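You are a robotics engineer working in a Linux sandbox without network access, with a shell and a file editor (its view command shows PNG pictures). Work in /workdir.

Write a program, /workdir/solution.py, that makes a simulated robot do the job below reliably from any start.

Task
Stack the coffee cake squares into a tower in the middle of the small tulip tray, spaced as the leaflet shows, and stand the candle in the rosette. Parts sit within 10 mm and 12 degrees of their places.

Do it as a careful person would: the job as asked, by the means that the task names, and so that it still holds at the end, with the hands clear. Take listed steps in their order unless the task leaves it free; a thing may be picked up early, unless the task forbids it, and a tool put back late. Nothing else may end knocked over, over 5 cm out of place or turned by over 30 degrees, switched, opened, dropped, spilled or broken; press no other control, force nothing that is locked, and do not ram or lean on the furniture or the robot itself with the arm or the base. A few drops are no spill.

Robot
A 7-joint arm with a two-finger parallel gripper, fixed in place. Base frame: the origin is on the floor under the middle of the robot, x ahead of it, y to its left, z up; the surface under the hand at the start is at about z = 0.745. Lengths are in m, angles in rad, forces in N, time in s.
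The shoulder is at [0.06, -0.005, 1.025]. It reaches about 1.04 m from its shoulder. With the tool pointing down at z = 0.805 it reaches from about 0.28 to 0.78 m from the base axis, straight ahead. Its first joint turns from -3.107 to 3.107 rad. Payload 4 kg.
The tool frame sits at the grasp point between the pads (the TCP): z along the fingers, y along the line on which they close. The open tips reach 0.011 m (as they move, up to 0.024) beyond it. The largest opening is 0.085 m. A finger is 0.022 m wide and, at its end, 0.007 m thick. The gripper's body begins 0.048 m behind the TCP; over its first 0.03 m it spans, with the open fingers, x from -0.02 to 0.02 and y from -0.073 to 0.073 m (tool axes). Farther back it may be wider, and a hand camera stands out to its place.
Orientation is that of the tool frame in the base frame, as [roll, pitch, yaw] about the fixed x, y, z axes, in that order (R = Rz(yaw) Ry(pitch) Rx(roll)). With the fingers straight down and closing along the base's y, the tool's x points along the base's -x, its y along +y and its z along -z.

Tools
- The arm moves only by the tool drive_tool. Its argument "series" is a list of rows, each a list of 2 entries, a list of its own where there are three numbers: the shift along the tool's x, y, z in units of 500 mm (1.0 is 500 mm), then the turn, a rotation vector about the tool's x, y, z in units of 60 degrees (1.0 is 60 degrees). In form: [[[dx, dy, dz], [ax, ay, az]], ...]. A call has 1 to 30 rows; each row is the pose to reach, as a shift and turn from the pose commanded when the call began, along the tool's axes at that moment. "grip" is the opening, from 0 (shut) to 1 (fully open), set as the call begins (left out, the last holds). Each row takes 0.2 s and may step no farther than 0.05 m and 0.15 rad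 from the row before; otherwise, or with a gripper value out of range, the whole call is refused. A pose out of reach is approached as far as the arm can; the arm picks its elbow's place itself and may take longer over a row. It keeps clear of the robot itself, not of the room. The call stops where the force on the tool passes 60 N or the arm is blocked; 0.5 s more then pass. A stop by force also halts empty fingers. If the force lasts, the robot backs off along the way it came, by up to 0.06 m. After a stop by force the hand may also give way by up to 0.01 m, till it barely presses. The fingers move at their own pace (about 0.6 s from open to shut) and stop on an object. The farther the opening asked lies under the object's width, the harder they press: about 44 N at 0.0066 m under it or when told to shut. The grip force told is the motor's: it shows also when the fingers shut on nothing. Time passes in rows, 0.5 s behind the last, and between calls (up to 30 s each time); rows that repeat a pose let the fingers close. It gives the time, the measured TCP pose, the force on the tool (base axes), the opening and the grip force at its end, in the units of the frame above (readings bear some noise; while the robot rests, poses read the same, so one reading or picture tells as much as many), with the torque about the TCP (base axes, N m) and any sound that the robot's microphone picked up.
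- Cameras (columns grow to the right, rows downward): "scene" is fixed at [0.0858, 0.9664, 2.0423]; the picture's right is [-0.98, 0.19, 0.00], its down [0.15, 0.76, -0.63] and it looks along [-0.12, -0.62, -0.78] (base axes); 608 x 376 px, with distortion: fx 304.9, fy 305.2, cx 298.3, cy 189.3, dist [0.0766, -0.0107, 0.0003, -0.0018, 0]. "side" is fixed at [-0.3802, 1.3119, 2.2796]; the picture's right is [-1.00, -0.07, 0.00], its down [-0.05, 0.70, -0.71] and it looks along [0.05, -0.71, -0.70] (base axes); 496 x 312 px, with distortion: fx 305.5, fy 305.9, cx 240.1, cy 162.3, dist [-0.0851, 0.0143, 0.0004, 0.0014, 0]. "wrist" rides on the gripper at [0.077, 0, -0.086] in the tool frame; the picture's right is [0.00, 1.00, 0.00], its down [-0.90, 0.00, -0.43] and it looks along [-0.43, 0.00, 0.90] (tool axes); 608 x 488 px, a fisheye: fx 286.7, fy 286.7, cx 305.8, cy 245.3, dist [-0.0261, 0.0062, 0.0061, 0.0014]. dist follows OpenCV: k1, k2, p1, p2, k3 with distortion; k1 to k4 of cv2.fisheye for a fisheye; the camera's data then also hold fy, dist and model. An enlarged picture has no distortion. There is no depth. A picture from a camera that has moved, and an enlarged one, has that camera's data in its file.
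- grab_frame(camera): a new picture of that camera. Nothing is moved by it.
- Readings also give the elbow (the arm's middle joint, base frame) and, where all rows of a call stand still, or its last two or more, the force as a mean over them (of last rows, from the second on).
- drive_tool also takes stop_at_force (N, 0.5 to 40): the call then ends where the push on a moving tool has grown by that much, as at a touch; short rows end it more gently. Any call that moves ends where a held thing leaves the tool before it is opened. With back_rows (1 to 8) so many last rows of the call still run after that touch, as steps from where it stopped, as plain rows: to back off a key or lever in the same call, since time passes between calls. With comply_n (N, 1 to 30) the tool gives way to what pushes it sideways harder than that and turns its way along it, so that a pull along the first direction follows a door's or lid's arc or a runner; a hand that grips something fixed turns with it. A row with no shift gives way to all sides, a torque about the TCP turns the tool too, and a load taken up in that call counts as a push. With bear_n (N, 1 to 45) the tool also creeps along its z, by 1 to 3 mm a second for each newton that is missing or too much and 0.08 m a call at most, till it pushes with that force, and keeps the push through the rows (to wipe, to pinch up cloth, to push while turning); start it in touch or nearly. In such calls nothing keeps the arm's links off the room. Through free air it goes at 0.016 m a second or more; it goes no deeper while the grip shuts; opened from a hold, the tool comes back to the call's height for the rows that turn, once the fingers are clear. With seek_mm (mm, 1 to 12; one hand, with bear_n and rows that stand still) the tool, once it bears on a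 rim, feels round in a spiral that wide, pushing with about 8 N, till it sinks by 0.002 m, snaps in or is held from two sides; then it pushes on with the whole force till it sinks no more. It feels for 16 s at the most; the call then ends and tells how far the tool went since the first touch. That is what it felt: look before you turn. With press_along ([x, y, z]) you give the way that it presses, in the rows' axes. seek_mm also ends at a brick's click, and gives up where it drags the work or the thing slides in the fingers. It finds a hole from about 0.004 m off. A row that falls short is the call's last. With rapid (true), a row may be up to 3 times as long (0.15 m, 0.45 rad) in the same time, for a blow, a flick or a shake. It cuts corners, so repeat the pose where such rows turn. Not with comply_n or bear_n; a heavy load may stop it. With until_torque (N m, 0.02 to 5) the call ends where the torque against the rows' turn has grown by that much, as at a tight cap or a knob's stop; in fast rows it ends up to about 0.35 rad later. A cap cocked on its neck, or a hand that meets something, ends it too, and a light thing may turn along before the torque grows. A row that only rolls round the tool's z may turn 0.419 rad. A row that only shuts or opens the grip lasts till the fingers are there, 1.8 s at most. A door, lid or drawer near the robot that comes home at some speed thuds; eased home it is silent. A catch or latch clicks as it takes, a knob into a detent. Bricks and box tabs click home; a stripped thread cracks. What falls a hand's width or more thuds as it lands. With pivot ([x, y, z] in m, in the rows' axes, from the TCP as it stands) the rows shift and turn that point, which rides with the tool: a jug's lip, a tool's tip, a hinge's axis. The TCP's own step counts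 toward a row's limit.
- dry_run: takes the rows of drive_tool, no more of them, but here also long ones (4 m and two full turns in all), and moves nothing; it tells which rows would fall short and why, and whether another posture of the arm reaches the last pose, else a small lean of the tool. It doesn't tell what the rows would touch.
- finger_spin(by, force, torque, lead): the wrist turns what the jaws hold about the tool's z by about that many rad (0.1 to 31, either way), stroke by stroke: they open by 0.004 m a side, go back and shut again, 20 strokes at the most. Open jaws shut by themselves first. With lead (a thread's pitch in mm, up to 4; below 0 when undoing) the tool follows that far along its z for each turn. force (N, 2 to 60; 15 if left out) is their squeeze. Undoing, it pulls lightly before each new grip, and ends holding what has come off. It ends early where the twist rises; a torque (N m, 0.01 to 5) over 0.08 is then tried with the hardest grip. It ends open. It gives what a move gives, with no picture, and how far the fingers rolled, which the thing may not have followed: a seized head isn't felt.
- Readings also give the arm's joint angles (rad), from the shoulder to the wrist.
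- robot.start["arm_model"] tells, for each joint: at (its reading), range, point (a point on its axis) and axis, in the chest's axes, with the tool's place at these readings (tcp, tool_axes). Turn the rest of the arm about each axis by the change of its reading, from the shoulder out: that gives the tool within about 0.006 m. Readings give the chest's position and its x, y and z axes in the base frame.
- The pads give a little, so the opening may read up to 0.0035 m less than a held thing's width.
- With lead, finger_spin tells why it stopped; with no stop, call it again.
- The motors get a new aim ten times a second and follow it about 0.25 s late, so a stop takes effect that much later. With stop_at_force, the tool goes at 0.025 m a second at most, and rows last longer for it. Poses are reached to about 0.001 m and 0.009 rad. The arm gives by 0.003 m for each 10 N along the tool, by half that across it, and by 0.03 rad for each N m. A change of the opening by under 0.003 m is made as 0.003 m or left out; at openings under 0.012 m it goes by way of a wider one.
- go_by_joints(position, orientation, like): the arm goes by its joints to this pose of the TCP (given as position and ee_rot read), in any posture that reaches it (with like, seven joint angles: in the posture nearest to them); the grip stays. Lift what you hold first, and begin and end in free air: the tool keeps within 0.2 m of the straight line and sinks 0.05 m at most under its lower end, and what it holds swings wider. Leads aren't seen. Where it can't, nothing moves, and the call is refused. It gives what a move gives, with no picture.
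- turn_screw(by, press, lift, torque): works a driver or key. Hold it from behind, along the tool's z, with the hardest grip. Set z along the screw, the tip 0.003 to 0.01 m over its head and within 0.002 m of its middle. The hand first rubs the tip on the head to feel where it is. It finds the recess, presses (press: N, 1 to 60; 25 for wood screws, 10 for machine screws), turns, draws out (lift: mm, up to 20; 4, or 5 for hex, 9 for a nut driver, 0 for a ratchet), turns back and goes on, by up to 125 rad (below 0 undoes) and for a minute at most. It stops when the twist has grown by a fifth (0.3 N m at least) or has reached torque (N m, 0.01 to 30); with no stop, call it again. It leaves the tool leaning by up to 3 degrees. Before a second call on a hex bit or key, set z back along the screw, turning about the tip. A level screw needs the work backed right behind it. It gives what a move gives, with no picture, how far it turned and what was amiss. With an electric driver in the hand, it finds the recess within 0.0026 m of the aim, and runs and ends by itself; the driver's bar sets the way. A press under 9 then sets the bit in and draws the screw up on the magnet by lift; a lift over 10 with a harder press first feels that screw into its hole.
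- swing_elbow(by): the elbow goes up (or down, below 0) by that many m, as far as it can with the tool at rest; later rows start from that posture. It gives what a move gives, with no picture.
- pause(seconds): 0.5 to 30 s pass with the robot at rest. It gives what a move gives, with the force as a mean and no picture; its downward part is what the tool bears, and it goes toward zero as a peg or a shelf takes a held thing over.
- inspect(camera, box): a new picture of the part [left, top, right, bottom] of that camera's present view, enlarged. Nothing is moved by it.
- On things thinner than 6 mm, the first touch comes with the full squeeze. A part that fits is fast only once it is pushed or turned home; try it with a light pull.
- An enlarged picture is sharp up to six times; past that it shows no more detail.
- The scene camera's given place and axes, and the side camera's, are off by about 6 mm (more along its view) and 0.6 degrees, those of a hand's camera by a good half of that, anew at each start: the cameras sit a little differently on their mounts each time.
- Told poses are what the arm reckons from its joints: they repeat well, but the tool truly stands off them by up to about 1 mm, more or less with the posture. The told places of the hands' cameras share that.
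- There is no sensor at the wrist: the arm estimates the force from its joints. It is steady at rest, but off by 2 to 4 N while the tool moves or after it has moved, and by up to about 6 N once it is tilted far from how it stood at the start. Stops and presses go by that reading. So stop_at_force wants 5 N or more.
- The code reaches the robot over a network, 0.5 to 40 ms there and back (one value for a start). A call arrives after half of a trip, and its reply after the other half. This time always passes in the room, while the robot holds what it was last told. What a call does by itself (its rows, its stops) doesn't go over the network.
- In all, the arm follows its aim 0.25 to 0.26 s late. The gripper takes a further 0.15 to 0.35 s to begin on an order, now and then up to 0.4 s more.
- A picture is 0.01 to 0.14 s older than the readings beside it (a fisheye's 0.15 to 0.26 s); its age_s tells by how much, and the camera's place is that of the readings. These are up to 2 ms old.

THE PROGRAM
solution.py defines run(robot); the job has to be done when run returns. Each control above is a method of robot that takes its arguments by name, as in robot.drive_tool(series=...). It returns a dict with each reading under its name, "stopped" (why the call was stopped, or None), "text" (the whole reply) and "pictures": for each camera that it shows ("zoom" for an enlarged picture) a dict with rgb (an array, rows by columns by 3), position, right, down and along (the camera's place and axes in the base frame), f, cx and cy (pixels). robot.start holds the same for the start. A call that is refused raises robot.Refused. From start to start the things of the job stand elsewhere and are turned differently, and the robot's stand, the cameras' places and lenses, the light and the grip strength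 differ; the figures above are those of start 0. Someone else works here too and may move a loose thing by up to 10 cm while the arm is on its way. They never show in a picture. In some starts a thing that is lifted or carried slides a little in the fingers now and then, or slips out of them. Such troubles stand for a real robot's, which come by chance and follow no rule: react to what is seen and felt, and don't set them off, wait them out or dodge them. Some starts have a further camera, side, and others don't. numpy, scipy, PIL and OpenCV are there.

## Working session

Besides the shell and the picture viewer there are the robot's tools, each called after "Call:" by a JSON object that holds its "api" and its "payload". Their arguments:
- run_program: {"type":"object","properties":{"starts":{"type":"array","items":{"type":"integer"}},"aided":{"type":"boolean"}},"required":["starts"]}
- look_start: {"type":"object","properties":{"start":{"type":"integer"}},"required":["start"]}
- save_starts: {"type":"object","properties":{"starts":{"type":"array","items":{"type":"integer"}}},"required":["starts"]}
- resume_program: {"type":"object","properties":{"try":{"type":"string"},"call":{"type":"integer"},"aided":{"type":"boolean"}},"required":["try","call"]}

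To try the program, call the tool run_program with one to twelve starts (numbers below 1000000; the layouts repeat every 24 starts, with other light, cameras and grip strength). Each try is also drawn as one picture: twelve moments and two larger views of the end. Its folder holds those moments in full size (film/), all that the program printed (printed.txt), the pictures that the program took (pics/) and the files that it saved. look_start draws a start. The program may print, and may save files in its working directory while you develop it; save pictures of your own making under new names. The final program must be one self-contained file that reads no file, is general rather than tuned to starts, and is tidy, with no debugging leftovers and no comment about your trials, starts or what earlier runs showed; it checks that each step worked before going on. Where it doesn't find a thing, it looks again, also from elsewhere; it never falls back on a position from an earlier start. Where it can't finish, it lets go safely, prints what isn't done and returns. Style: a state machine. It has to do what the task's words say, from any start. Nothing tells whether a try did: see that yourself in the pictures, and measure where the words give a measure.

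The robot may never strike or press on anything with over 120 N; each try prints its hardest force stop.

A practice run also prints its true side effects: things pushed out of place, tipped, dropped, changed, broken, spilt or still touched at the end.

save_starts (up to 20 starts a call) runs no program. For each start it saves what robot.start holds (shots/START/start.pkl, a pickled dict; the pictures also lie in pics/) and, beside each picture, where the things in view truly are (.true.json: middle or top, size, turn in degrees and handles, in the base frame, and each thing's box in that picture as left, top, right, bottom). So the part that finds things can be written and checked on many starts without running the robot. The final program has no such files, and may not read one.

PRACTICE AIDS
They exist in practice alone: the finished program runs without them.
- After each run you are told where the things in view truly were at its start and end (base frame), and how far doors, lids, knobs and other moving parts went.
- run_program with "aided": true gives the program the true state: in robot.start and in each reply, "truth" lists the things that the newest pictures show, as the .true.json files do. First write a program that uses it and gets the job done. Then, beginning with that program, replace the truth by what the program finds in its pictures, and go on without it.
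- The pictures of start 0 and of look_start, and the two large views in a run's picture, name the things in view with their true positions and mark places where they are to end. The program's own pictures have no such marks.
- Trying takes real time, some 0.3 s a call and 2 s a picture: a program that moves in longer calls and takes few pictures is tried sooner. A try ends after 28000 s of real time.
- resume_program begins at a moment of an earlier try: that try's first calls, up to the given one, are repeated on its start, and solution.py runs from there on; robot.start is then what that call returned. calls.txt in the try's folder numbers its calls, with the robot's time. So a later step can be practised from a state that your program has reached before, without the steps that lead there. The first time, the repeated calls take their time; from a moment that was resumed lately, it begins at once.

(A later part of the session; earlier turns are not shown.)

```bash
cd /workdir && ls && ls src && wc -l src/*.py && cat build.sh
```

```text
__pycache__
aided.py
alib.py
aug.py
build.sh
built.py
cand.py
carry.py
cases
cast.npy
cd.py
cls.py
col.py
col2.py
cs.py
dbg1.py
dbg2.py
ds.py
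ed.py
ev.py
ev2.py
exp.py
f21.py
gl.py
grips.py
hand.py
hand2.py
hole_dump.py
hole_ev.py
jt.py
lib.py
ls_.py
meas044.py
mkcases.py
mod.py
mounts.pkl
nb.py
nb2.py
nb3.py
odd.py
ov.py
pics
plot.py
plot2.py
px.py
r2001.py
r3004.py
rchk.py
rdup.py
rep.py
replay.py
rim.py
rimfit.npy
rp.py
runs
samples.npy
sheet.py
shots
simcand.py
simplan.py
solution.py
solution_v044.py.bak
src
src_bak1
src_bak2
src_bak3
src_bak4
src_bak5
src_bak6
st.py
start0
stats.npy
stats.py
t1.py
t10.py
t11.py
t12.py
t13.py
t14.py
t15.py
t16.py
t17.py
t2.py
t3.py
t4.py
t5.py
t6.py
t7.py
t8.py
t9.py
tools_dump.py
v
vw.py
a_things.py
b_vision.py
c_planning.py
d_arm.py
e_job.py
z_debug.py
  306 src/a_things.py
  437 src/b_vision.py
  308 src/c_planning.py
  148 src/d_arm.py
  468 src/e_job.py
  102 src/z_debug.py
 1769 total
#!/bin/sh
cd /workdir
if [ "$1" = final ]; then cat src/[a-y]_*.py > solution.py; else cat src/[a-z]_*.py > solution.py; fi
python -m py_compile solution.py && wc -l solution.py
```

```bash
cd /workdir && cat src/a_things.py
```

```text
"""Builds the cake tower of the leaflet on the tulip tray and stands the candle in its rosette.

Everything is found with the wrist camera by fitting shape models to its pictures. The job runs as
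a state machine (class Job) that plans each move anew from what was last seen.
"""
from collections import Counter
from dataclasses import dataclass, replace
from functools import lru_cache
from itertools import product

import cv2
import numpy as np
from scipy.ndimage import maximum_filter
from scipy.spatial.transform import Rotation

UP = np.array([0.0, 0.0, 1.0])
TABLE_HEIGHT = 0.745
WORK_AREA = np.array([[0.28, -0.62], [0.84, 0.62]])
BACK_LIMIT, BACK_SLOPE = 0.778, 0.5     # the hand stays before this leaning plane, clear of the leaflet

CAKE_HALF = np.array([0.024, 0.024, 0.018])
ROSETTE_HALF = np.array([0.013, 0.013, 0.007])
KINDS = ("chocolate", "white", "coffee", "rosette")

# Heights along the candle from the point where it is gripped, and its radii.
SPIKE_TIP, COLLAR_FOOT, COLLAR_TOP, SHOULDER, WAX_TOP, WICK_TOP = -0.053, -0.035, -0.0315, 0.0235, 0.0275, 0.034
SPIKE_RADIUS, WAX_RADIUS, COLLAR_RADIUS, HOLDER_RADIUS = 0.002, 0.005, 0.007, 0.014
CANDLE_SEAT = 0.07      # from the rosette square's centre up to that point of the seated candle

TRAY_HALF = np.array([0.1665, 0.113])
TRAY_FLOOR, TRAY_SIDE, TRAY_END, TRAY_RAMP = 0.004, 0.0138, 0.033, 0.127

# The leaflet's places in building order: kind, offsets in pitches along the tray's axes, layer.
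PITCH = 0.064
PLACES = ([("chocolate", 0, 0, 0)]
          + [("chocolate", i, j, 0) for i, j in product((1, -1), repeat=2)]
          + [("white", i, j, 0) for i, j in ((1, 0), (-1, 0), (0, 1), (0, -1))]
          + [("coffee", i, j, 1) for i, j in product((0.5, -0.5), repeat=2)]
          + [("rosette", 0, 0, 2), ("candle", 0, 0, 3)])
NEEDED = Counter(kind for kind, *_ in PLACES)


# ---------------------------------------------------------------- shapes

def unit(vector):
    return vector / (np.linalg.norm(vector, axis=-1, keepdims=True) + 1e-15)


def wrap(angle, period=2 * np.pi):
    return (angle + period / 2) % period - period / 2


def ramp(value, zero, one):
    return np.clip((value - zero) / (one - zero), 0, 1)


def band(value, rise, full, fall, zero):
    return ramp(value, rise, full) * ramp(value, zero, fall)


def turn(vector):
    return Rotation.from_rotvec(vector).as_matrix()


@dataclass(frozen=True, eq=False)
class Frame:
    """A place and three axes (the columns of `axes`)."""
    centre: np.ndarray
    axes: np.ndarray

    def out(self, points):
        return np.asarray(points) @ self.axes.T + self.centre

    def local(self, points):
        return (np.asarray(points) - self.centre) @ self.axes

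    def shifted(self, shift):
        return replace(self, centre=self.centre + shift)

    def nudged(self, step, axes=np.eye(3)):
        """Shifted by step[:3] and turned about its centre by step[3:6], both along `axes`."""
        return replace(self, centre=self.centre + axes @ step[:3], axes=turn(axes @ step[3:6]) @ self.axes)

    def carried(self, before, after):
        """Where it ends if it rides with a frame that goes from `before` to `after`."""
        return replace(self, centre=after.out(before.local(self.centre)),
                       axes=after.axes @ before.axes.T @ self.axes)

    @property
    def yaw(self):
        return np.arctan2(self.axes[1, 0], self.axes[0, 0])

    @property
    def tilt(self):
        return np.arccos(np.clip(self.axes[2, 2], -1, 1))


@dataclass(frozen=True, eq=False)
class Box(Frame):
    half: np.ndarray

    @property
    def boxes(self):
        return [self]

    @property
    def height(self):
        """From its centre to its highest or lowest corner."""
        return np.abs(self.axes[2]) @ self.half

    def entry(self, origin, rays):
        """How far along each ray the box begins; infinite where the ray misses it."""
        start, along = self.local(origin), rays @ self.axes + 1e-9
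        low, high = (-self.half - start) / along, (self.half - start) / along
        near, far = np.minimum(low, high).max(-1), np.maximum(low, high).min(-1)
        return np.where((near < far) & (far > 0), near, np.inf)

    def distance(self, points):
        """Signed distance of points from the box, negative inside."""
        beyond = np.abs(self.local(points)) - self.half
        return np.linalg.norm(np.maximum(beyond, 0), axis=-1) + np.minimum(beyond.max(-1), 0)

    def column(self):
        """The upright box that holds this one and all the space below it."""
        x, y, _ = self.axes[:, np.abs(self.axes[2]).argmin()]
        axes = turn(UP * np.arctan2(y, x))
        return Box(self.centre - UP, axes, np.abs(axes.T @ self.axes) @ self.half + UP)

    def skin(self, spacing):
        """Points all over its faces."""
        lines = [np.linspace(-h, h, int(np.ceil(2 * h / spacing)) + 1) for h in self.half]
        grid = np.stack(np.meshgrid(*lines), -1).reshape(-1, 3)
        return self.out(grid[np.isclose(np.abs(grid), self.half).any(1)])


def cake_faces():
    """Normal and corners (anticlockwise from outside) of the icing, the foot and the four sides, and
    points on the strip of icing that tops each side. The corners are where the rounded edges appear to be."""
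    half, foot, icing, top = 0.0235, -0.0164, 0.0152, 0.0183
    square = half * np.array([[1, -1, 0], [1, 1, 0], [-1, 1, 0], [-1, -1, 0]])
    side = square[[0, 1, 1, 0]] + np.outer([foot, foot, icing, icing], UP)
    strip = np.linspace([half, -0.75 * half, (icing + top) / 2], [half, 0.75 * half, (icing + top) / 2], 8)
    quarters = [turn(UP * k * np.pi / 2) for k in range(4)]
    normals = [UP, -UP] + [quarter[:, 0] for quarter in quarters]
    corners = [square + UP * top, square[::-1] + UP * foot] + [side @ quarter.T for quarter in quarters]
    return np.array(normals), np.array(corners), np.array([strip @ quarter.T for quarter in quarters])


FACE_NORMALS, FACE_CORNERS, ICING_STRIPS = cake_faces()
FACE_MIDDLES = FACE_CORNERS.mean(1)
FACE_SAMPLES = FACE_MIDDLES[:, None] + 0.78 * (
    np.concatenate([FACE_CORNERS, (FACE_CORNERS + np.roll(FACE_CORNERS, 1, 1)) / 2], 1) - FACE_MIDDLES[:, None])
PATCHES, PATCH_NORMALS = np.vstack([FACE_SAMPLES, ICING_STRIPS]), np.vstack([FACE_NORMALS, FACE_NORMALS[2:]])
PATCH_ICED = np.array([True] + [False] * 5 + [True] * 4)
EDGE_WAYS = np.roll(FACE_CORNERS, -1, 1) - FACE_CORNERS
EDGE_POINTS = FACE_CORNERS[:, :, None] + EDGE_WAYS[:, :, None] * np.linspace(0.12, 0.88, 8)[:, None]
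EDGE_NEIGHBOURS = (np.cross(EDGE_WAYS, FACE_NORMALS[:, None]) @ FACE_NORMALS.T).argmax(-1)


@dataclass(frozen=True, eq=False)
class Cake(Frame):
    """A cake square; its z axis leaves through the icing. `scale` is its shape under a grip."""
    kind: str
    scale: tuple = (1, 1, 1)

    def pinched(self, way, opening):
        dent = max(0, 1 - opening / (2 * CAKE_HALF[0]))
        return replace(self, scale=tuple(1 - dent * np.abs(way @ self.axes)))

    @property
    def body(self):
        return Box(self.centre, self.axes, CAKE_HALF)

    @property
    def boxes(self):
        rosette = Box(self.out(UP * (CAKE_HALF[2] + ROSETTE_HALF[2])), self.axes, ROSETTE_HALF)
        return [self.body, rosette] if self.kind == "rosette" else [self.body]

    def outline(self, eye):
        """Edge points, their directions, whether `eye` sees them, and the sign of the step outward."""
        facing = (unit(self.local(eye) - FACE_MIDDLES) * FACE_NORMALS).sum(1)
        shown = (facing[:, None] > 0.03) & (facing[EDGE_NEIGHBOURS] < 0.03)
        shown[2:, 2] = (facing[2:] > 0.1) & (self.kind != "chocolate")
        sign = np.ones((6, 4))
        sign[0] = self.kind == "chocolate"
        count = EDGE_POINTS.shape[2]
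        return (self.out(EDGE_POINTS.reshape(-1, 3) * self.scale),
                np.repeat(EDGE_WAYS.reshape(-1, 3) @ self.axes.T, count, 0),
                np.repeat(shown, count), np.repeat(sign, count))


# The candle's round edges: height, radius, and the (outward, upward) normals of the two faces that meet there.
CANDLE_RINGS = np.array([[COLLAR_FOOT, COLLAR_RADIUS, 0, -1, 1, 0],
                         [COLLAR_TOP, COLLAR_RADIUS, 1, 0, 0, 1],
                         [COLLAR_TOP, WAX_RADIUS, 0, 1, 1, 0],
                         [SHOULDER, WAX_RADIUS, 1, 0, 0.8, 0.6],
                         [WAX_TOP, SPIKE_RADIUS, 0.8, 0.6, 0, 1]])
CANDLE_FLANKS = np.array([(height, WAX_RADIUS) for height in np.linspace(COLLAR_TOP + 0.004, SHOULDER - 0.002, 12)]
                         + [(height, SPIKE_RADIUS) for height in SPIKE_TIP + np.array([0.004, 0.007, 0.01])])


def spokes(angles):
    return np.stack([np.cos(angles), np.sin(angles), np.zeros_like(angles)], -1)


@dataclass(frozen=True, eq=False)
class Candle(Frame):
    """The candle; its z axis leaves through the wick."""
    kind = "candle"

    def pinched(self, way, opening):
        return self

    def part(self, low, high, radius):
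        return Box(self.out(UP * (low + high) / 2), self.axes, np.array([radius, radius, (high - low) / 2]))

    @property
    def body(self):
        return self.part(COLLAR_FOOT, WICK_TOP, WAX_RADIUS)

    @property
    def holder(self):
        return self.part(SPIKE_TIP, COLLAR_FOOT - 0.002, HOLDER_RADIUS)

    @property
    def boxes(self):
        return [self.body]

    def outline(self, eye):
        eye = self.local(eye)
        off_axis = np.hypot(*eye[:2]) + 1e-9
        heights, radii = np.tile(CANDLE_FLANKS, (2, 1)).T
        grazing = np.repeat([1, -1], len(CANDLE_FLANKS)) * np.arccos(np.minimum(radii / off_axis, 1))
        flanks = spokes(np.arctan2(eye[1], eye[0]) + grazing) * radii[:, None] + np.outer(heights, UP)
        outward = spokes(np.linspace(0, 2 * np.pi, 14, endpoint=False))
        height, radius, *normals = CANDLE_RINGS.T[..., None, None]
        rings = outward * radius + UP * height
        lower, upper = (((eye - rings) * (outward * across + UP * along)).sum(-1) > 0
                        for across, along in (normals[:2], normals[2:]))
        shown = lower != upper
        shown[1] &= outward @ eye > -0.6 * off_axis
        shown[2] = lower[2] & upper[2]
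        points = np.vstack([flanks, rings.reshape(-1, 3)])
        ways = np.vstack([np.tile(UP, (len(flanks), 1)), np.tile(np.cross(UP, outward), (len(rings), 1))])
        return (self.out(points), ways @ self.axes.T,
                np.r_[np.full(len(flanks), off_axis > 3 * WAX_RADIUS), shown.ravel()], np.zeros(len(points)))


def name_of(thing):
    return thing.kind if thing.kind == "candle" else f"{thing.kind} square"


def tray_rim():
    """Points round the rim, anticlockwise from above, and the rim's direction at each."""
    def half_rim(lead):
        x = np.linspace(0.16, -0.16, 41) - lead
        y = np.linspace(0.105, -0.105, 27) - lead
        height = np.interp(np.abs(x), [TRAY_RAMP, TRAY_HALF[0]], [TRAY_SIDE, TRAY_END - 0.001])
        points = np.vstack([np.c_[x, np.full_like(x, TRAY_HALF[1]), height],
                            np.c_[np.full_like(y, -TRAY_HALF[0]), y, np.full_like(y, TRAY_END)]])
        return np.vstack([points, points * [-1, -1, 1]])
    return half_rim(0), unit(half_rim(0.001) - half_rim(0))


RIM_POINTS, RIM_WAYS = tray_rim()


class Tray(Frame):
    """The tray; its centre lies on the table and its x axis runs lengthwise."""

    def holds(self, thing):
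        return (np.abs(self.local(thing.centre)[:2]) < TRAY_HALF).all()

    @property
    def boxes(self):
        """The rim: low sides, and ends that rise in steps."""
        length, width = TRAY_HALF
        steps = np.linspace([TRAY_RAMP - 0.005, 2 * TRAY_FLOOR], [length - 0.008, TRAY_END], 6)
        spans = [(-length, width - 0.014, TRAY_SIDE)] + [(x, -width, top) for x, top in steps]
        return [Box(self.out(np.array([side * (length + x), side * (width + y), top]) / 2), self.axes,
                    np.array([length - x, width - y, top]) / 2) for x, y, top in spans for side in (1, -1)]

    def outline(self, eye):
        return (self.out(RIM_POINTS), RIM_WAYS @ self.axes.T, np.ones(len(RIM_POINTS), bool),
                -np.ones(len(RIM_POINTS)))


def finger_reach(opening):
    """How far the finger tips stand beyond the TCP."""
    return 0.0235 - 2.6 * (opening - 0.015) ** 2


def hand_boxes(tool, opening):
    """Pads, their backs, the knuckles, the gripper's body and the camera."""
    tip, y = finger_reach(opening), opening / 2
    finger = [(-0.011, 0.011, y, y + 0.007, tip - 0.038, tip),
              (-0.0075, 0.0075, y + 0.007, y + 0.0135, tip - 0.043, tip - 0.006),
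              (-0.0195, 0.0195, 0.8 * y + 0.004, y + 0.013, tip - 0.064, tip - 0.042),
              (-0.014, 0.014, y + 0.013, y + 0.032, tip - 0.068, tip - 0.046)]
    spans = finger + [(x0, x1, -y1, -y0, z0, z1) for x0, x1, y0, y1, z0, z1 in finger] + [
        (-0.02, 0.02, -0.073, 0.073, -0.1, -0.048),
        (-0.058, 0.04, -0.045, 0.045, -0.2, -0.085),
        (0.06, 0.1, -0.02, 0.02, -0.12, -0.075)]
    spans = np.reshape(spans, (-1, 3, 2))
    return [Box(tool.out(span.mean(1)), tool.axes, (span[:, 1] - span[:, 0]) / 2) for span in spans]
```

```bash
cd /workdir && cat src/b_vision.py
```

```text
# ---------------------------------------------------------------- pictures

SPONGE, TRAY_WHITE, CANDLE_BLUE = range(len(KINDS), len(KINDS) + 3)
FIELD_OF_VIEW = 1.0


def colour_classes(rgb, white):
    """How well each pixel suits each icing (in the order of KINDS), sponge, tray and candle."""
    smooth = cv2.GaussianBlur(rgb, (0, 0), 1.2)
    log = np.log(np.minimum(smooth / white, 255 / white.max()) + 4)
    red, yellow = log[..., 0] - log[..., 1], log[..., 1] - log[..., 2]
    warmth, orange, glare = red + yellow, red - 0.5 * yellow, ramp(smooth.max(2), 238, 250)
    rows, columns = red.shape
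    light = log[..., 0] - np.log(np.percentile(rgb[rows // 12:3 * rows // 5, columns // 6:-columns // 6], 75) + 4)
    return np.dstack([
        band(yellow - 0.55 * red, -0.16, -0.08, 0.06, 0.15) * ramp(red, -0.04, 0.04) * ramp(light, 0, -0.6),
        band(yellow + 0.07 * glare, 0, 0.05, 0.2, 0.27) * band(orange, -0.15, -0.09, 0.01, 0.05)
        * ramp(light + 3 * yellow, -0.8, -0.4),
        (0.4 * ramp(yellow, 0.17, 0.26) + 0.6 * ramp(yellow + 0.1 * glare, 0.39, 0.5))
        * ramp(orange + 0.2 * glare, -0.15, -0.08) * ramp(orange, 0.14, 0.07),
        band(red + 0.05 * glare, 0.07, 0.15, 0.5, 0.65) * band(yellow, -0.15, -0.08, 0.05, 0.12)
        * ramp(light, -1.3, -0.8),
        band(orange, 0.03, 0.1, 0.52, 0.67) * ramp(warmth, 0.35, 0.7)
        * ramp(light - 0.45 * band(orange, 0.07, 0.13, 0.26, 0.34), -0.1, -0.5),
        ramp(np.abs(warmth), 0.22, 0.12) * ramp(np.abs(red), 0.15, 0.09) * ramp(light, -1.3, -0.9),
        ramp(warmth, -0.15, -0.4) * ramp(yellow, -0.03, -0.1) * ramp(log[..., 2], 3.0, 3.4)])


def lens_radius(angle, distortion):
    """Distance from the picture's centre, in focal lengths, of a ray at `angle` from the axis."""
    if distortion is None:
        return np.tan(np.minimum(angle, 1.3))
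    square = angle * angle
    k1, k2, k3, k4 = distortion
    return angle * (1 + square * (k1 + square * (k2 + square * (k3 + square * k4))))


@lru_cache(maxsize=4)
def pixel_rays(shape, focal, middle, distortion):
    """The ray of every second pixel, in the camera's axes."""
    rows, columns = np.mgrid[:shape[0]:2, :shape[1]:2] + 0.5
    offset = np.dstack([columns - middle[0], rows - middle[1]]) / focal
    angles = np.linspace(0, 1.3, 400)
    angle = np.interp(np.linalg.norm(offset, axis=2), lens_radius(angles, distortion), angles)
    return np.dstack([unit(offset + 1e-9) * np.sin(angle)[..., None], np.cos(angle)])


class View:
    """One picture of the wrist camera; `mount` corrects its told place and axes, `white` its colour cast."""

    def __init__(self, picture, hand, mount, white):
        self.rgb = np.asarray(picture["rgb"], np.float32)[..., :3]
        self.focal, self.middle = float(picture["f"]), (float(picture["cx"]), float(picture["cy"]))
        fisheye = picture.get("model") == "fisheye"
        self.distortion = tuple(float(k) for k in picture["dist"]) if fisheye else None
        axes = Rotation.from_matrix(np.array([picture[name] for name in ("right", "down", "along")]).T).as_matrix()
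        self.told = Frame(np.array(picture["position"], float), axes)
        self.camera = self.told.nudged(mount, self.told.axes)
        self.classes = colour_classes(self.rgb, white)
        smooth = cv2.GaussianBlur(self.rgb, (0, 0), 0.9)
        level = cv2.GaussianBlur(self.rgb.mean(2), (0, 0), 6)[..., None] + 25
        self.slopes = [cv2.Sobel(smooth, cv2.CV_32F, *way, ksize=1) / level for way in ((1, 0), (0, 1))]
        rays = pixel_rays(self.rgb.shape[:2], self.focal, self.middle, self.distortion)
        self.rays = rays @ self.camera.axes.T
        self.free = np.where(rays[..., 2] > np.cos(FIELD_OF_VIEW), np.inf, 0)
        self.free[[0, -1]] = self.free[:, [0, -1]] = 0
        self.hide(hand)

    def hide(self, boxes):
        self.free = self.depth(boxes)

    def depth(self, boxes):
        """How far each ray gets before it meets the hand or one of the boxes."""
        depth = self.free.copy()
        for box in boxes:
            box = replace(box, half=box.half + 0.0015)
            way = box.centre - self.camera.centre
            spread = way @ way - box.half @ box.half
            near = self.rays @ way > (np.sqrt(spread) if spread > 0 else -np.inf)
            depth[near] = np.minimum(depth[near], box.entry(self.camera.centre, self.rays[near]))
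        return depth

    def project(self, points, camera=None):
        x, y, z = np.moveaxis((camera or self.camera).local(points).astype(np.float32), -1, 0)
        off_axis = np.sqrt(x * x + y * y) + 1e-9
        scale = self.focal * lens_radius(np.minimum(np.arctan2(off_axis, z), 1.5), self.distortion) / off_axis
        return np.stack([x * scale + self.middle[0], y * scale + self.middle[1]], -1)

    def lookup(self, points, depth):
        """Row and column of each point, and whether nothing hides it."""
        pixels = self.project(points) + 0.5
        row = np.clip(pixels[..., 1], 0, self.rgb.shape[0] - 1).astype(int)
        column = np.clip(pixels[..., 0], 0, self.rgb.shape[1] - 1).astype(int)
        way = points - self.camera.centre
        return row, column, np.einsum("...i,...i", way, way) < depth[row // 2, column // 2] ** 2

    def find_edges(self, pixels, normals, sign, reach):
        """Offset along each normal (pixels) of the best colour step within reach, and its strength."""
        steps = np.linspace(-1, 1, 41)
        spots = (pixels[:, None] + normals[:, None] * (reach[:, None] * steps)[..., None]).astype(np.float32)
        across = sum(cv2.remap(slope, spots[..., 0], spots[..., 1], cv2.INTER_CUBIC) * normals[:, axis, None, None]
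                     for axis, slope in enumerate(self.slopes))
        strength = np.linalg.norm(across, axis=2) * np.where(across.sum(2) * sign[:, None] < 0, 0.35, 1)
        peaks = np.zeros_like(strength)
        inner = strength[:, 1:-1]
        peaks[:, 1:-1] = inner * ((inner >= strength[:, :-2]) & (inner >= strength[:, 2:]))
        best = (np.sqrt(peaks) * (1 - 0.5 * steps ** 2)).argmax(1)
        return steps[best] * reach, peaks[np.arange(len(best)), best]


def sights_of(views, others=()):
    """Pairs each view with its depth picture of the other things."""
    boxes = [box for thing in others for box in thing.boxes]
    return [(view, view.depth(boxes)) for view in views]


@dataclass
class Fit:
    """A fitted thing, its steps from the guess, the share of its edges found, and their number."""
    thing: Frame
    step: np.ndarray
    support: float
    points: int


def fit_outline(make, sights, spread, reaches, camera=lambda step, view: view.camera):
    """Lays the outline of make(step) on the edges in the pictures; `spread` is each step's prior."""
    spread = np.asarray(spread, float)
    step, support, points = np.zeros(len(spread)), 0.0, 0
    for reach in reaches:
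        probes = [step] + list(step + 0.01 * np.diag(spread))
        things = [make(probe) for probe in probes]
        rows, misses, weights = [], [], []
        for view, depth in sights:
            eye = view.camera.centre
            spots, ways, shown, sign = things[0].outline(eye)
            shown = shown & view.lookup(spots, depth)[2]
            if not shown.any():
                continue
            pixels = np.array([view.project(thing.outline(eye)[0][shown], camera(probe, view))
                               for probe, thing in zip(probes, things)], float)
            ahead = view.project(spots[shown] + 0.002 * unit(ways[shown]), camera(step, view))
            normals = unit(ahead - pixels[0] + 1e-9) @ np.array([[0, 1], [-1, 0]])
            scale = view.focal / np.linalg.norm(spots[shown] - eye, axis=1)
            offset, strength = view.find_edges(pixels[0], normals, sign[shown], 1.5 + reach * scale)
            noise = 0.5 + 0.0004 * scale
            rows.append(((pixels[1:] - pixels[0]) * normals).sum(2).T / 0.01 / noise[:, None])
            misses.append(offset / noise)
            weights.append(ramp(strength, 0.03, 0.12))
        if not rows:
            return Fit(make(step), step, 0.0, 0)
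        rows, misses, weights = np.vstack(rows), np.concatenate(misses), np.concatenate(weights)
        change = np.zeros(len(step))
        for tolerance in np.geomspace(max(reach / 0.001, 1.2), 1.2, 6):
            trust = weights / (1 + ((misses - rows @ change) / tolerance) ** 2)
            change = np.linalg.solve((rows.T * trust) @ rows + np.eye(len(step)),
                                     rows.T @ (trust * misses) - step / spread)
        step = step + change * spread
        support, points = np.mean(weights * (np.abs(misses - rows @ change) < 1.5)), len(rows)
    return Fit(make(step), step, support, points)


# ---------------------------------------------------------------- finding the tray

def grid_over(area, spacing, height):
    x, y = (np.arange(low, high + spacing / 2, spacing) for low, high in np.transpose(area))
    return np.stack(np.meshgrid(x, y, [height], indexing="ij"), -1)[:, :, 0]


def fit_tray(tray, sights, spread=(0.01, 0.01, 0.1), reaches=(0.008, 0.004, 0.002)):
    return fit_outline(lambda s: tray.nudged(np.array([s[0], s[1], 0, 0, 0, s[2]])), sights, spread, reaches)


def search_tray(sights, table):
    """The best fit of a rim that is white within and not white without."""
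    spacing = 0.004
    ground = grid_over(WORK_AREA + [[-0.2], [0.2]], spacing, table + (TRAY_SIDE + TRAY_END) / 2)
    white = np.zeros(ground.shape[:2], np.float32)
    for view, depth in sights:
        row, column, seen = view.lookup(ground, depth)
        white += seen * (view.classes[row, column, TRAY_WHITE] - 0.5)
    around = grid_over([[-0.224] * 2, [0.224] * 2], spacing, 0)
    yaws, scores = np.radians(np.arange(-90, 90, 3)), []
    for yaw in yaws:
        beyond = (np.abs(around @ turn(UP * yaw))[..., :2] - TRAY_HALF).max(-1)
        kernel = -np.sign(beyond) * (np.abs(beyond) < 0.016)
        scores.append(cv2.filter2D(white, -1, kernel.astype(np.float32), borderType=cv2.BORDER_CONSTANT))
    k, i, j = np.unravel_index(np.argmax(scores), np.shape(scores))
    return fit_tray(Tray(np.r_[ground[i, j, :2], table], turn(UP * yaws[k])), sights)


def calibrate(tray, views):
    """Fits the tray's place (steps 0 to 3) and the camera's mounting (steps 4 to 9) together."""
    return fit_outline(lambda s: tray.nudged(np.array([s[0], s[1], s[2], 0, 0, s[3]])), sights_of(views),
                       [0.02, 0.02, 0.0003, 0.1] + [0.002] * 3 + [0.004] * 3, (0.014, 0.01, 0.006, 0.003, 0.002),
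                       lambda s, view: view.told.nudged(s[4:], view.told.axes))


def colour_cast(tray, views):
    """The colour that the camera gives to the tray's plain white, where that is not overexposed."""
    floor = tray.out(grid_over(np.outer([-0.9, 0.9], TRAY_HALF), 0.004, TRAY_FLOOR))
    colours = [np.ones((10, 3))]
    for view in views:
        smooth = cv2.GaussianBlur(view.rgb, (0, 0), 1.2)
        pale = (smooth.min(2) > 0.7 * smooth.max(2)) & (smooth.max(2) < 248)
        plain = cv2.erode(pale.astype(np.uint8), np.ones((5, 5))) > 0
        row, column, seen = view.lookup(floor, view.free)
        colours.append(smooth[row, column][seen & plain[row, column]])
    colours = np.vstack(colours)
    return np.median(colours / colours.mean(1, keepdims=True), axis=0).astype(np.float32)


# ---------------------------------------------------------------- finding cakes and the candle

# How far a pose may be off, along and about three axes.
AT_REST = np.array([0.003, 0.003, 0.001, 0.01, 0.01, 0.06])
FLAT = np.array([0.003, 0.003, 0.003, 0.002, 0.002, 0.06])
ANY_TILT = np.array([0.003, 0.003, 0.003, 0.06, 0.06, 0.06])
ROUGHLY = np.array([0.005, 0.005, 0.002, 0.01, 0.01, 0.12])
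TUMBLED = np.array([0.006, 0.006, 0.006, 0.2, 0.2, 0.2])
IN_HAND = np.array([0.002, 0.001, 0.004, 0.015, 0.06, 0.03])
SLID = np.array([0.005, 0.001, 0.008, 0.02, 0.25, 0.03])


def cake_colours(centres, axes, sights):
    """How well cakes at these poses show sponge together with each icing, and sponge alone.

    Icing shows its colour where it faces up, so on a tumbled cake its strip counts for more than its face."""
    turned = np.broadcast_to(np.swapaxes(axes, -1, -2), (len(centres), 3, 3))
    middles, normals = centres[:, None] + PATCHES.mean(1) @ turned, PATCH_NORMALS @ turned
    worth = np.c_[ramp(normals[:, 0, 2], -0.3, 0.6), np.ones((len(centres), 5)),
                  0.3 * ramp(normals[:, 6:, 2], 0.4, 0.8)]
    in_sight, matches = np.zeros(worth.shape), np.zeros(worth.shape + (SPONGE + 1,))
    for view, depth in sights:
        way = view.camera.centre - middles
        distance = np.linalg.norm(way, axis=2)
        weight = worth * np.clip((way * normals).sum(2) / distance - 0.15, 0, 0.5) * 0.3 / np.maximum(distance, 0.15)
        pose, patch = np.nonzero(weight)
        row, column, seen = view.lookup(centres[pose, None] + PATCHES[patch] @ turned[pose], depth)
        share = seen * weight[pose, patch, None] / seen.shape[1]
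        in_sight[pose, patch] += share.sum(1)
        matches[pose, patch] += np.einsum("psk,ps->pk", view.classes[row, column, :SPONGE + 1], share)
    sponge, sides = matches[:, ~PATCH_ICED, SPONGE:].sum(1), in_sight[:, ~PATCH_ICED, None].sum(1)
    icing, tops = matches[:, PATCH_ICED, :SPONGE].sum(1), in_sight[:, PATCH_ICED, None].sum(1)
    iced = ramp((icing + 0.04) / (tops + 0.1), 0, 0.4)
    return (2 * sponge + icing) / (2 * sides + tops + 0.1) * (0.5 + 0.5 * iced), sponge / (sides + 0.05)


def candle_colours(centres, axes, sights):
    """How well candles at these poses show as a blue stripe."""
    upward = axes[..., None, :, 2]
    spine = centres[:, None] + np.linspace(COLLAR_TOP + 0.003, SHOULDER, 9)[:, None] * upward
    blue, in_sight = np.zeros(len(centres)), np.zeros(len(centres))
    for view, depth in sights:
        aside = 1.9 * WAX_RADIUS * unit(np.cross(spine - view.camera.centre, upward) + 1e-9)
        row, column, seen = view.lookup(np.stack([spine, spine + aside, spine - aside]), depth)
        middle, left, right = view.classes[row, column, CANDLE_BLUE]
        blue += (seen[0] * (middle - (left + right) / 2)).mean(1)
        in_sight += seen[0].mean(1)
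    return blue / (in_sight + 0.1)


def colour_scores(thing, centres, axes, sights):
    """For each kind that such a thing may be, how well it shows its colours at these poses."""
    if thing.kind == "candle":
        return {"candle": candle_colours(centres, axes, sights)}
    return dict(zip(KINDS, cake_colours(centres, axes, sights)[0].T))


def climb(thing, sights, spread, axes=np.eye(3), rounds=6):
    """The pose near this one whose colours suit best, by sampling ever more narrowly."""
    random = np.random.default_rng(0)
    mean, spread = np.zeros(6), np.array(spread, float)
    for _ in range(rounds):
        steps = mean + spread * random.standard_normal((250, 6))
        scores = colour_scores(thing, thing.centre + steps[:, :3] @ axes.T,
                               turn(steps[:, 3:] @ axes.T) @ thing.axes, sights)[thing.kind]
        best = steps[np.argsort(scores)[-25:]]
        mean, spread = best.mean(0), 0.25 * spread + 0.85 * best.std(0)
    return thing.nudged(mean, axes)


@dataclass
class Sighting:
    """A cake or the candle with the evidence for it."""
    thing: Frame
    colours: dict
    support: float
    points: int

    @property
    def colour(self):
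        return self.colours[self.thing.kind]

    @property
    def merit(self):
        return self.colour + self.support if self.points >= 12 else 0.0

    @property
    def sure(self):
        outlined = self.support > 0.9 and self.points >= 36
        return (self.merit > 1.05 and self.support > 0.62 and (self.colour > 0.25 or outlined)
                and self.colour > max(self.colours.values()) - 0.2)


def sight(thing, sights, spread, axes=np.eye(3)):
    """Fits the thing to the pictures, from a pose that is right to a few millimetres."""
    fit = fit_outline(lambda step: thing.nudged(step, axes), sights, spread, (0.004, 0.0025, 0.0015))
    scores = colour_scores(thing, fit.thing.centre[None], fit.thing.axes, sights)
    return Sighting(fit.thing, {kind: score[0] for kind, score in scores.items()}, fit.support, fit.points)


def best_of(sightings):
    return max(sightings, key=lambda sighting: sighting.merit)


def sight_near(thing, sights, spread, axes=np.eye(3), span=(0, 1)):
    """Like sight, but where the fit is poor it also starts from around, along the axes in `span`."""
    sighting = sight(thing, sights, spread, axes)
    if sighting.support > 0.75:
        return sighting
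    starts = [thing.shifted(axes[:, span] @ step) for step in product((-0.006, 0, 0.006), repeat=2) if any(step)]
    best = best_of([sighting] + [sight(start, sights, spread, axes) for start in starts])
    return sighting if sighting.sure and sighting.merit > best.merit - 0.12 else best


def sight_resting(thing, sights):
    """Fits a thing that lies somewhere; a cake that lies nearly flat on a face is taken to lie flat."""
    sighting = sight_near(thing, sights, ANY_TILT)
    faces = np.vstack([sighting.thing.axes.T, -sighting.thing.axes.T])
    top = faces[faces[:, 2].argmax()]
    if thing.kind == "candle" or top[2] < np.cos(0.25):
        return sighting
    flat = sight_near(sighting.thing.nudged(np.r_[0, 0, 0, np.cross(top, UP)]), sights, FLAT)
    return flat if flat.merit > sighting.merit - 0.08 else sighting


def overlap(thing, others):
    """How deep the thing would stand in the others."""
    inner = np.vstack([thing.body.skin(0.012), thing.centre])
    return max([-box.distance(inner).min() for other in others for box in other.boxes], default=-1)


def tipped(tips, ways):
    """Upright, and tipped by each of the angles in so many ways."""
    level_axes = spokes(np.linspace(0, 2 * np.pi, ways, endpoint=False))
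    return [np.eye(3)] + [turn(tip * axis) for tip in tips for axis in level_axes]


QUARTER_TURN = turn(np.outer(np.radians(np.arange(0, 90, 15)), UP))
CAKE_POSTURES = tipped((0.7, np.pi / 2, 2.4), 4) + [turn([np.pi, 0, 0])]
CANDLE_POSTURES = tipped((0.7, np.pi / 2), 16)


def cake_seeds(sights, area, feet, postures, kinds, others):
    """For each posture, the poses of a coarse grid that stand out by their colours, best first."""
    columns = [KINDS.index(kind) for kind in kinds]
    ground = np.array([grid_over(area, 0.009, foot) for foot in feet])
    middles = ground + UP * CAKE_HALF[2]
    vacant, borne = np.ones(ground.shape[:3], bool), ground[..., 2] == feet[0]
    for box in (box for thing in others for box in thing.boxes):
        vacant &= box.distance(middles) > 0.012
        borne |= box.distance(ground) < 0.025
    likely = vacant & borne
    likely[likely] = cake_colours(middles[likely], np.eye(3), sights)[1][:, 0] > 0.12
    for posture in postures:
        attitudes, centres = QUARTER_TURN @ posture, ground + UP * Box(UP, posture, CAKE_HALF).height
        scores = np.zeros(likely.shape + (len(attitudes), len(kinds)))
        for k, axes in enumerate(attitudes):
            colours, sponge = cake_colours(centres[likely], axes, sights)
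            scores[likely, k] = colours[:, columns] * ramp(sponge, 0, 0.4)
        best, seeds = scores.max((3, 4)), []
        peaks = zip(*np.nonzero((best == maximum_filter(best, (1, 5, 5))) & (best > 0.35)))
        for peak in sorted(peaks, key=lambda peak: -best[peak]):
            k, kind = np.unravel_index(scores[peak].argmax(), scores.shape[3:])
            seeds.append(Cake(centres[peak], attitudes[k], kinds[kind]))
        yield seeds


def rests(cake, table, others):
    """Whether it has room and lies on the table, a board, the tray or other cakes, as a pictured cake would not."""
    foot = cake.centre[2] - cake.body.height - table
    borne = foot < 0.015 or overlap(cake.shifted(-0.005 * UP), others) > 0
    return foot > -0.007 and borne and overlap(cake, others) < 0.008


def find_cakes(views, area, table, known, missing, thorough):
    """The missing cakes that lie in the area: upright ones and, if thorough, stacked and tumbled ones."""
    found, missing = [], +Counter({kind: missing[kind] for kind in KINDS})
    levels = table + np.array([0.007, 0.042, 0.076])
    passes = [(levels[:1], CAKE_POSTURES[:1], ROUGHLY, 6), (levels, CAKE_POSTURES[:1], ROUGHLY, 6),
              (levels, CAKE_POSTURES, TUMBLED, 1)]
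    for feet, postures, spread, extra in passes if thorough else passes[:1]:
        if not missing:
            break
        sights = sights_of(views, known + found)
        rough = [sight(climb(seed, sights, spread), sights, ANY_TILT)
                 for seeds in cake_seeds(sights, area, feet, postures, list(missing), known + found)
                 for seed in seeds[:2 * sum(missing.values()) + extra]]
        for guess in sorted(rough, key=lambda sighting: -sighting.merit):
            if missing and guess.merit > 0.75 and overlap(guess.thing, known + found) < 0.008:
                cake = replace(guess.thing, kind=max(missing, key=guess.colours.get))
                sighting = sight_resting(cake, sights_of(views, known + found))
                clear = sighting.colour > 0.45 and (sighting.support > 0.78 or sighting.thing.tilt < 0.2)
                if sighting.sure and clear and rests(sighting.thing, table, known + found):
                    found.append(sighting.thing)
                    missing -= Counter([cake.kind])
    return found


def either_way(candle):
    """The candle and, unless it stands, the same stripe with the wick at the other end."""
    reverse = candle.nudged(np.array([0, 0, COLLAR_TOP + WAX_TOP, np.pi, 0, 0]), candle.axes)
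    return [way for way in (candle, reverse) if way.tilt < 2.6]


def find_candle(views, area, table, known):
    """The candle, standing or lying, as a list of one; empty if the pictures don't show it."""
    sights = sights_of(views, known)
    heights = table + np.array([0.007, 0.016, 0.03, 0.045, 0.06, 0.08, 0.1, 0.12, 0.14, 0.16])
    spots = np.vstack([grid_over(area, 0.005, height).reshape(-1, 3) for height in heights])
    blue, in_sight = np.zeros(len(spots)), np.full(len(spots), 0.5)
    for view, depth in sights:
        row, column, seen = view.lookup(spots, depth)
        blue += seen * view.classes[row, column, CANDLE_BLUE]
        in_sight += seen
    spots = spots[np.argsort(-blue / in_sight)[:3000]]
    scores = np.array([candle_colours(spots, axes, sights) for axes in CANDLE_POSTURES])
    sightings = []
    for _ in range(4):
        k, i = np.unravel_index(scores.argmax(), scores.shape)
        scores[:, np.linalg.norm(spots - spots[i], axis=1) < 0.02] = -1
        rough = climb(Candle(spots[i], CANDLE_POSTURES[k]), sights, TUMBLED)
        sightings += [sight(way, sights, ANY_TILT) for way in either_way(rough)]
    best = best_of(sightings)
    return [best.thing] if best.sure else []
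```

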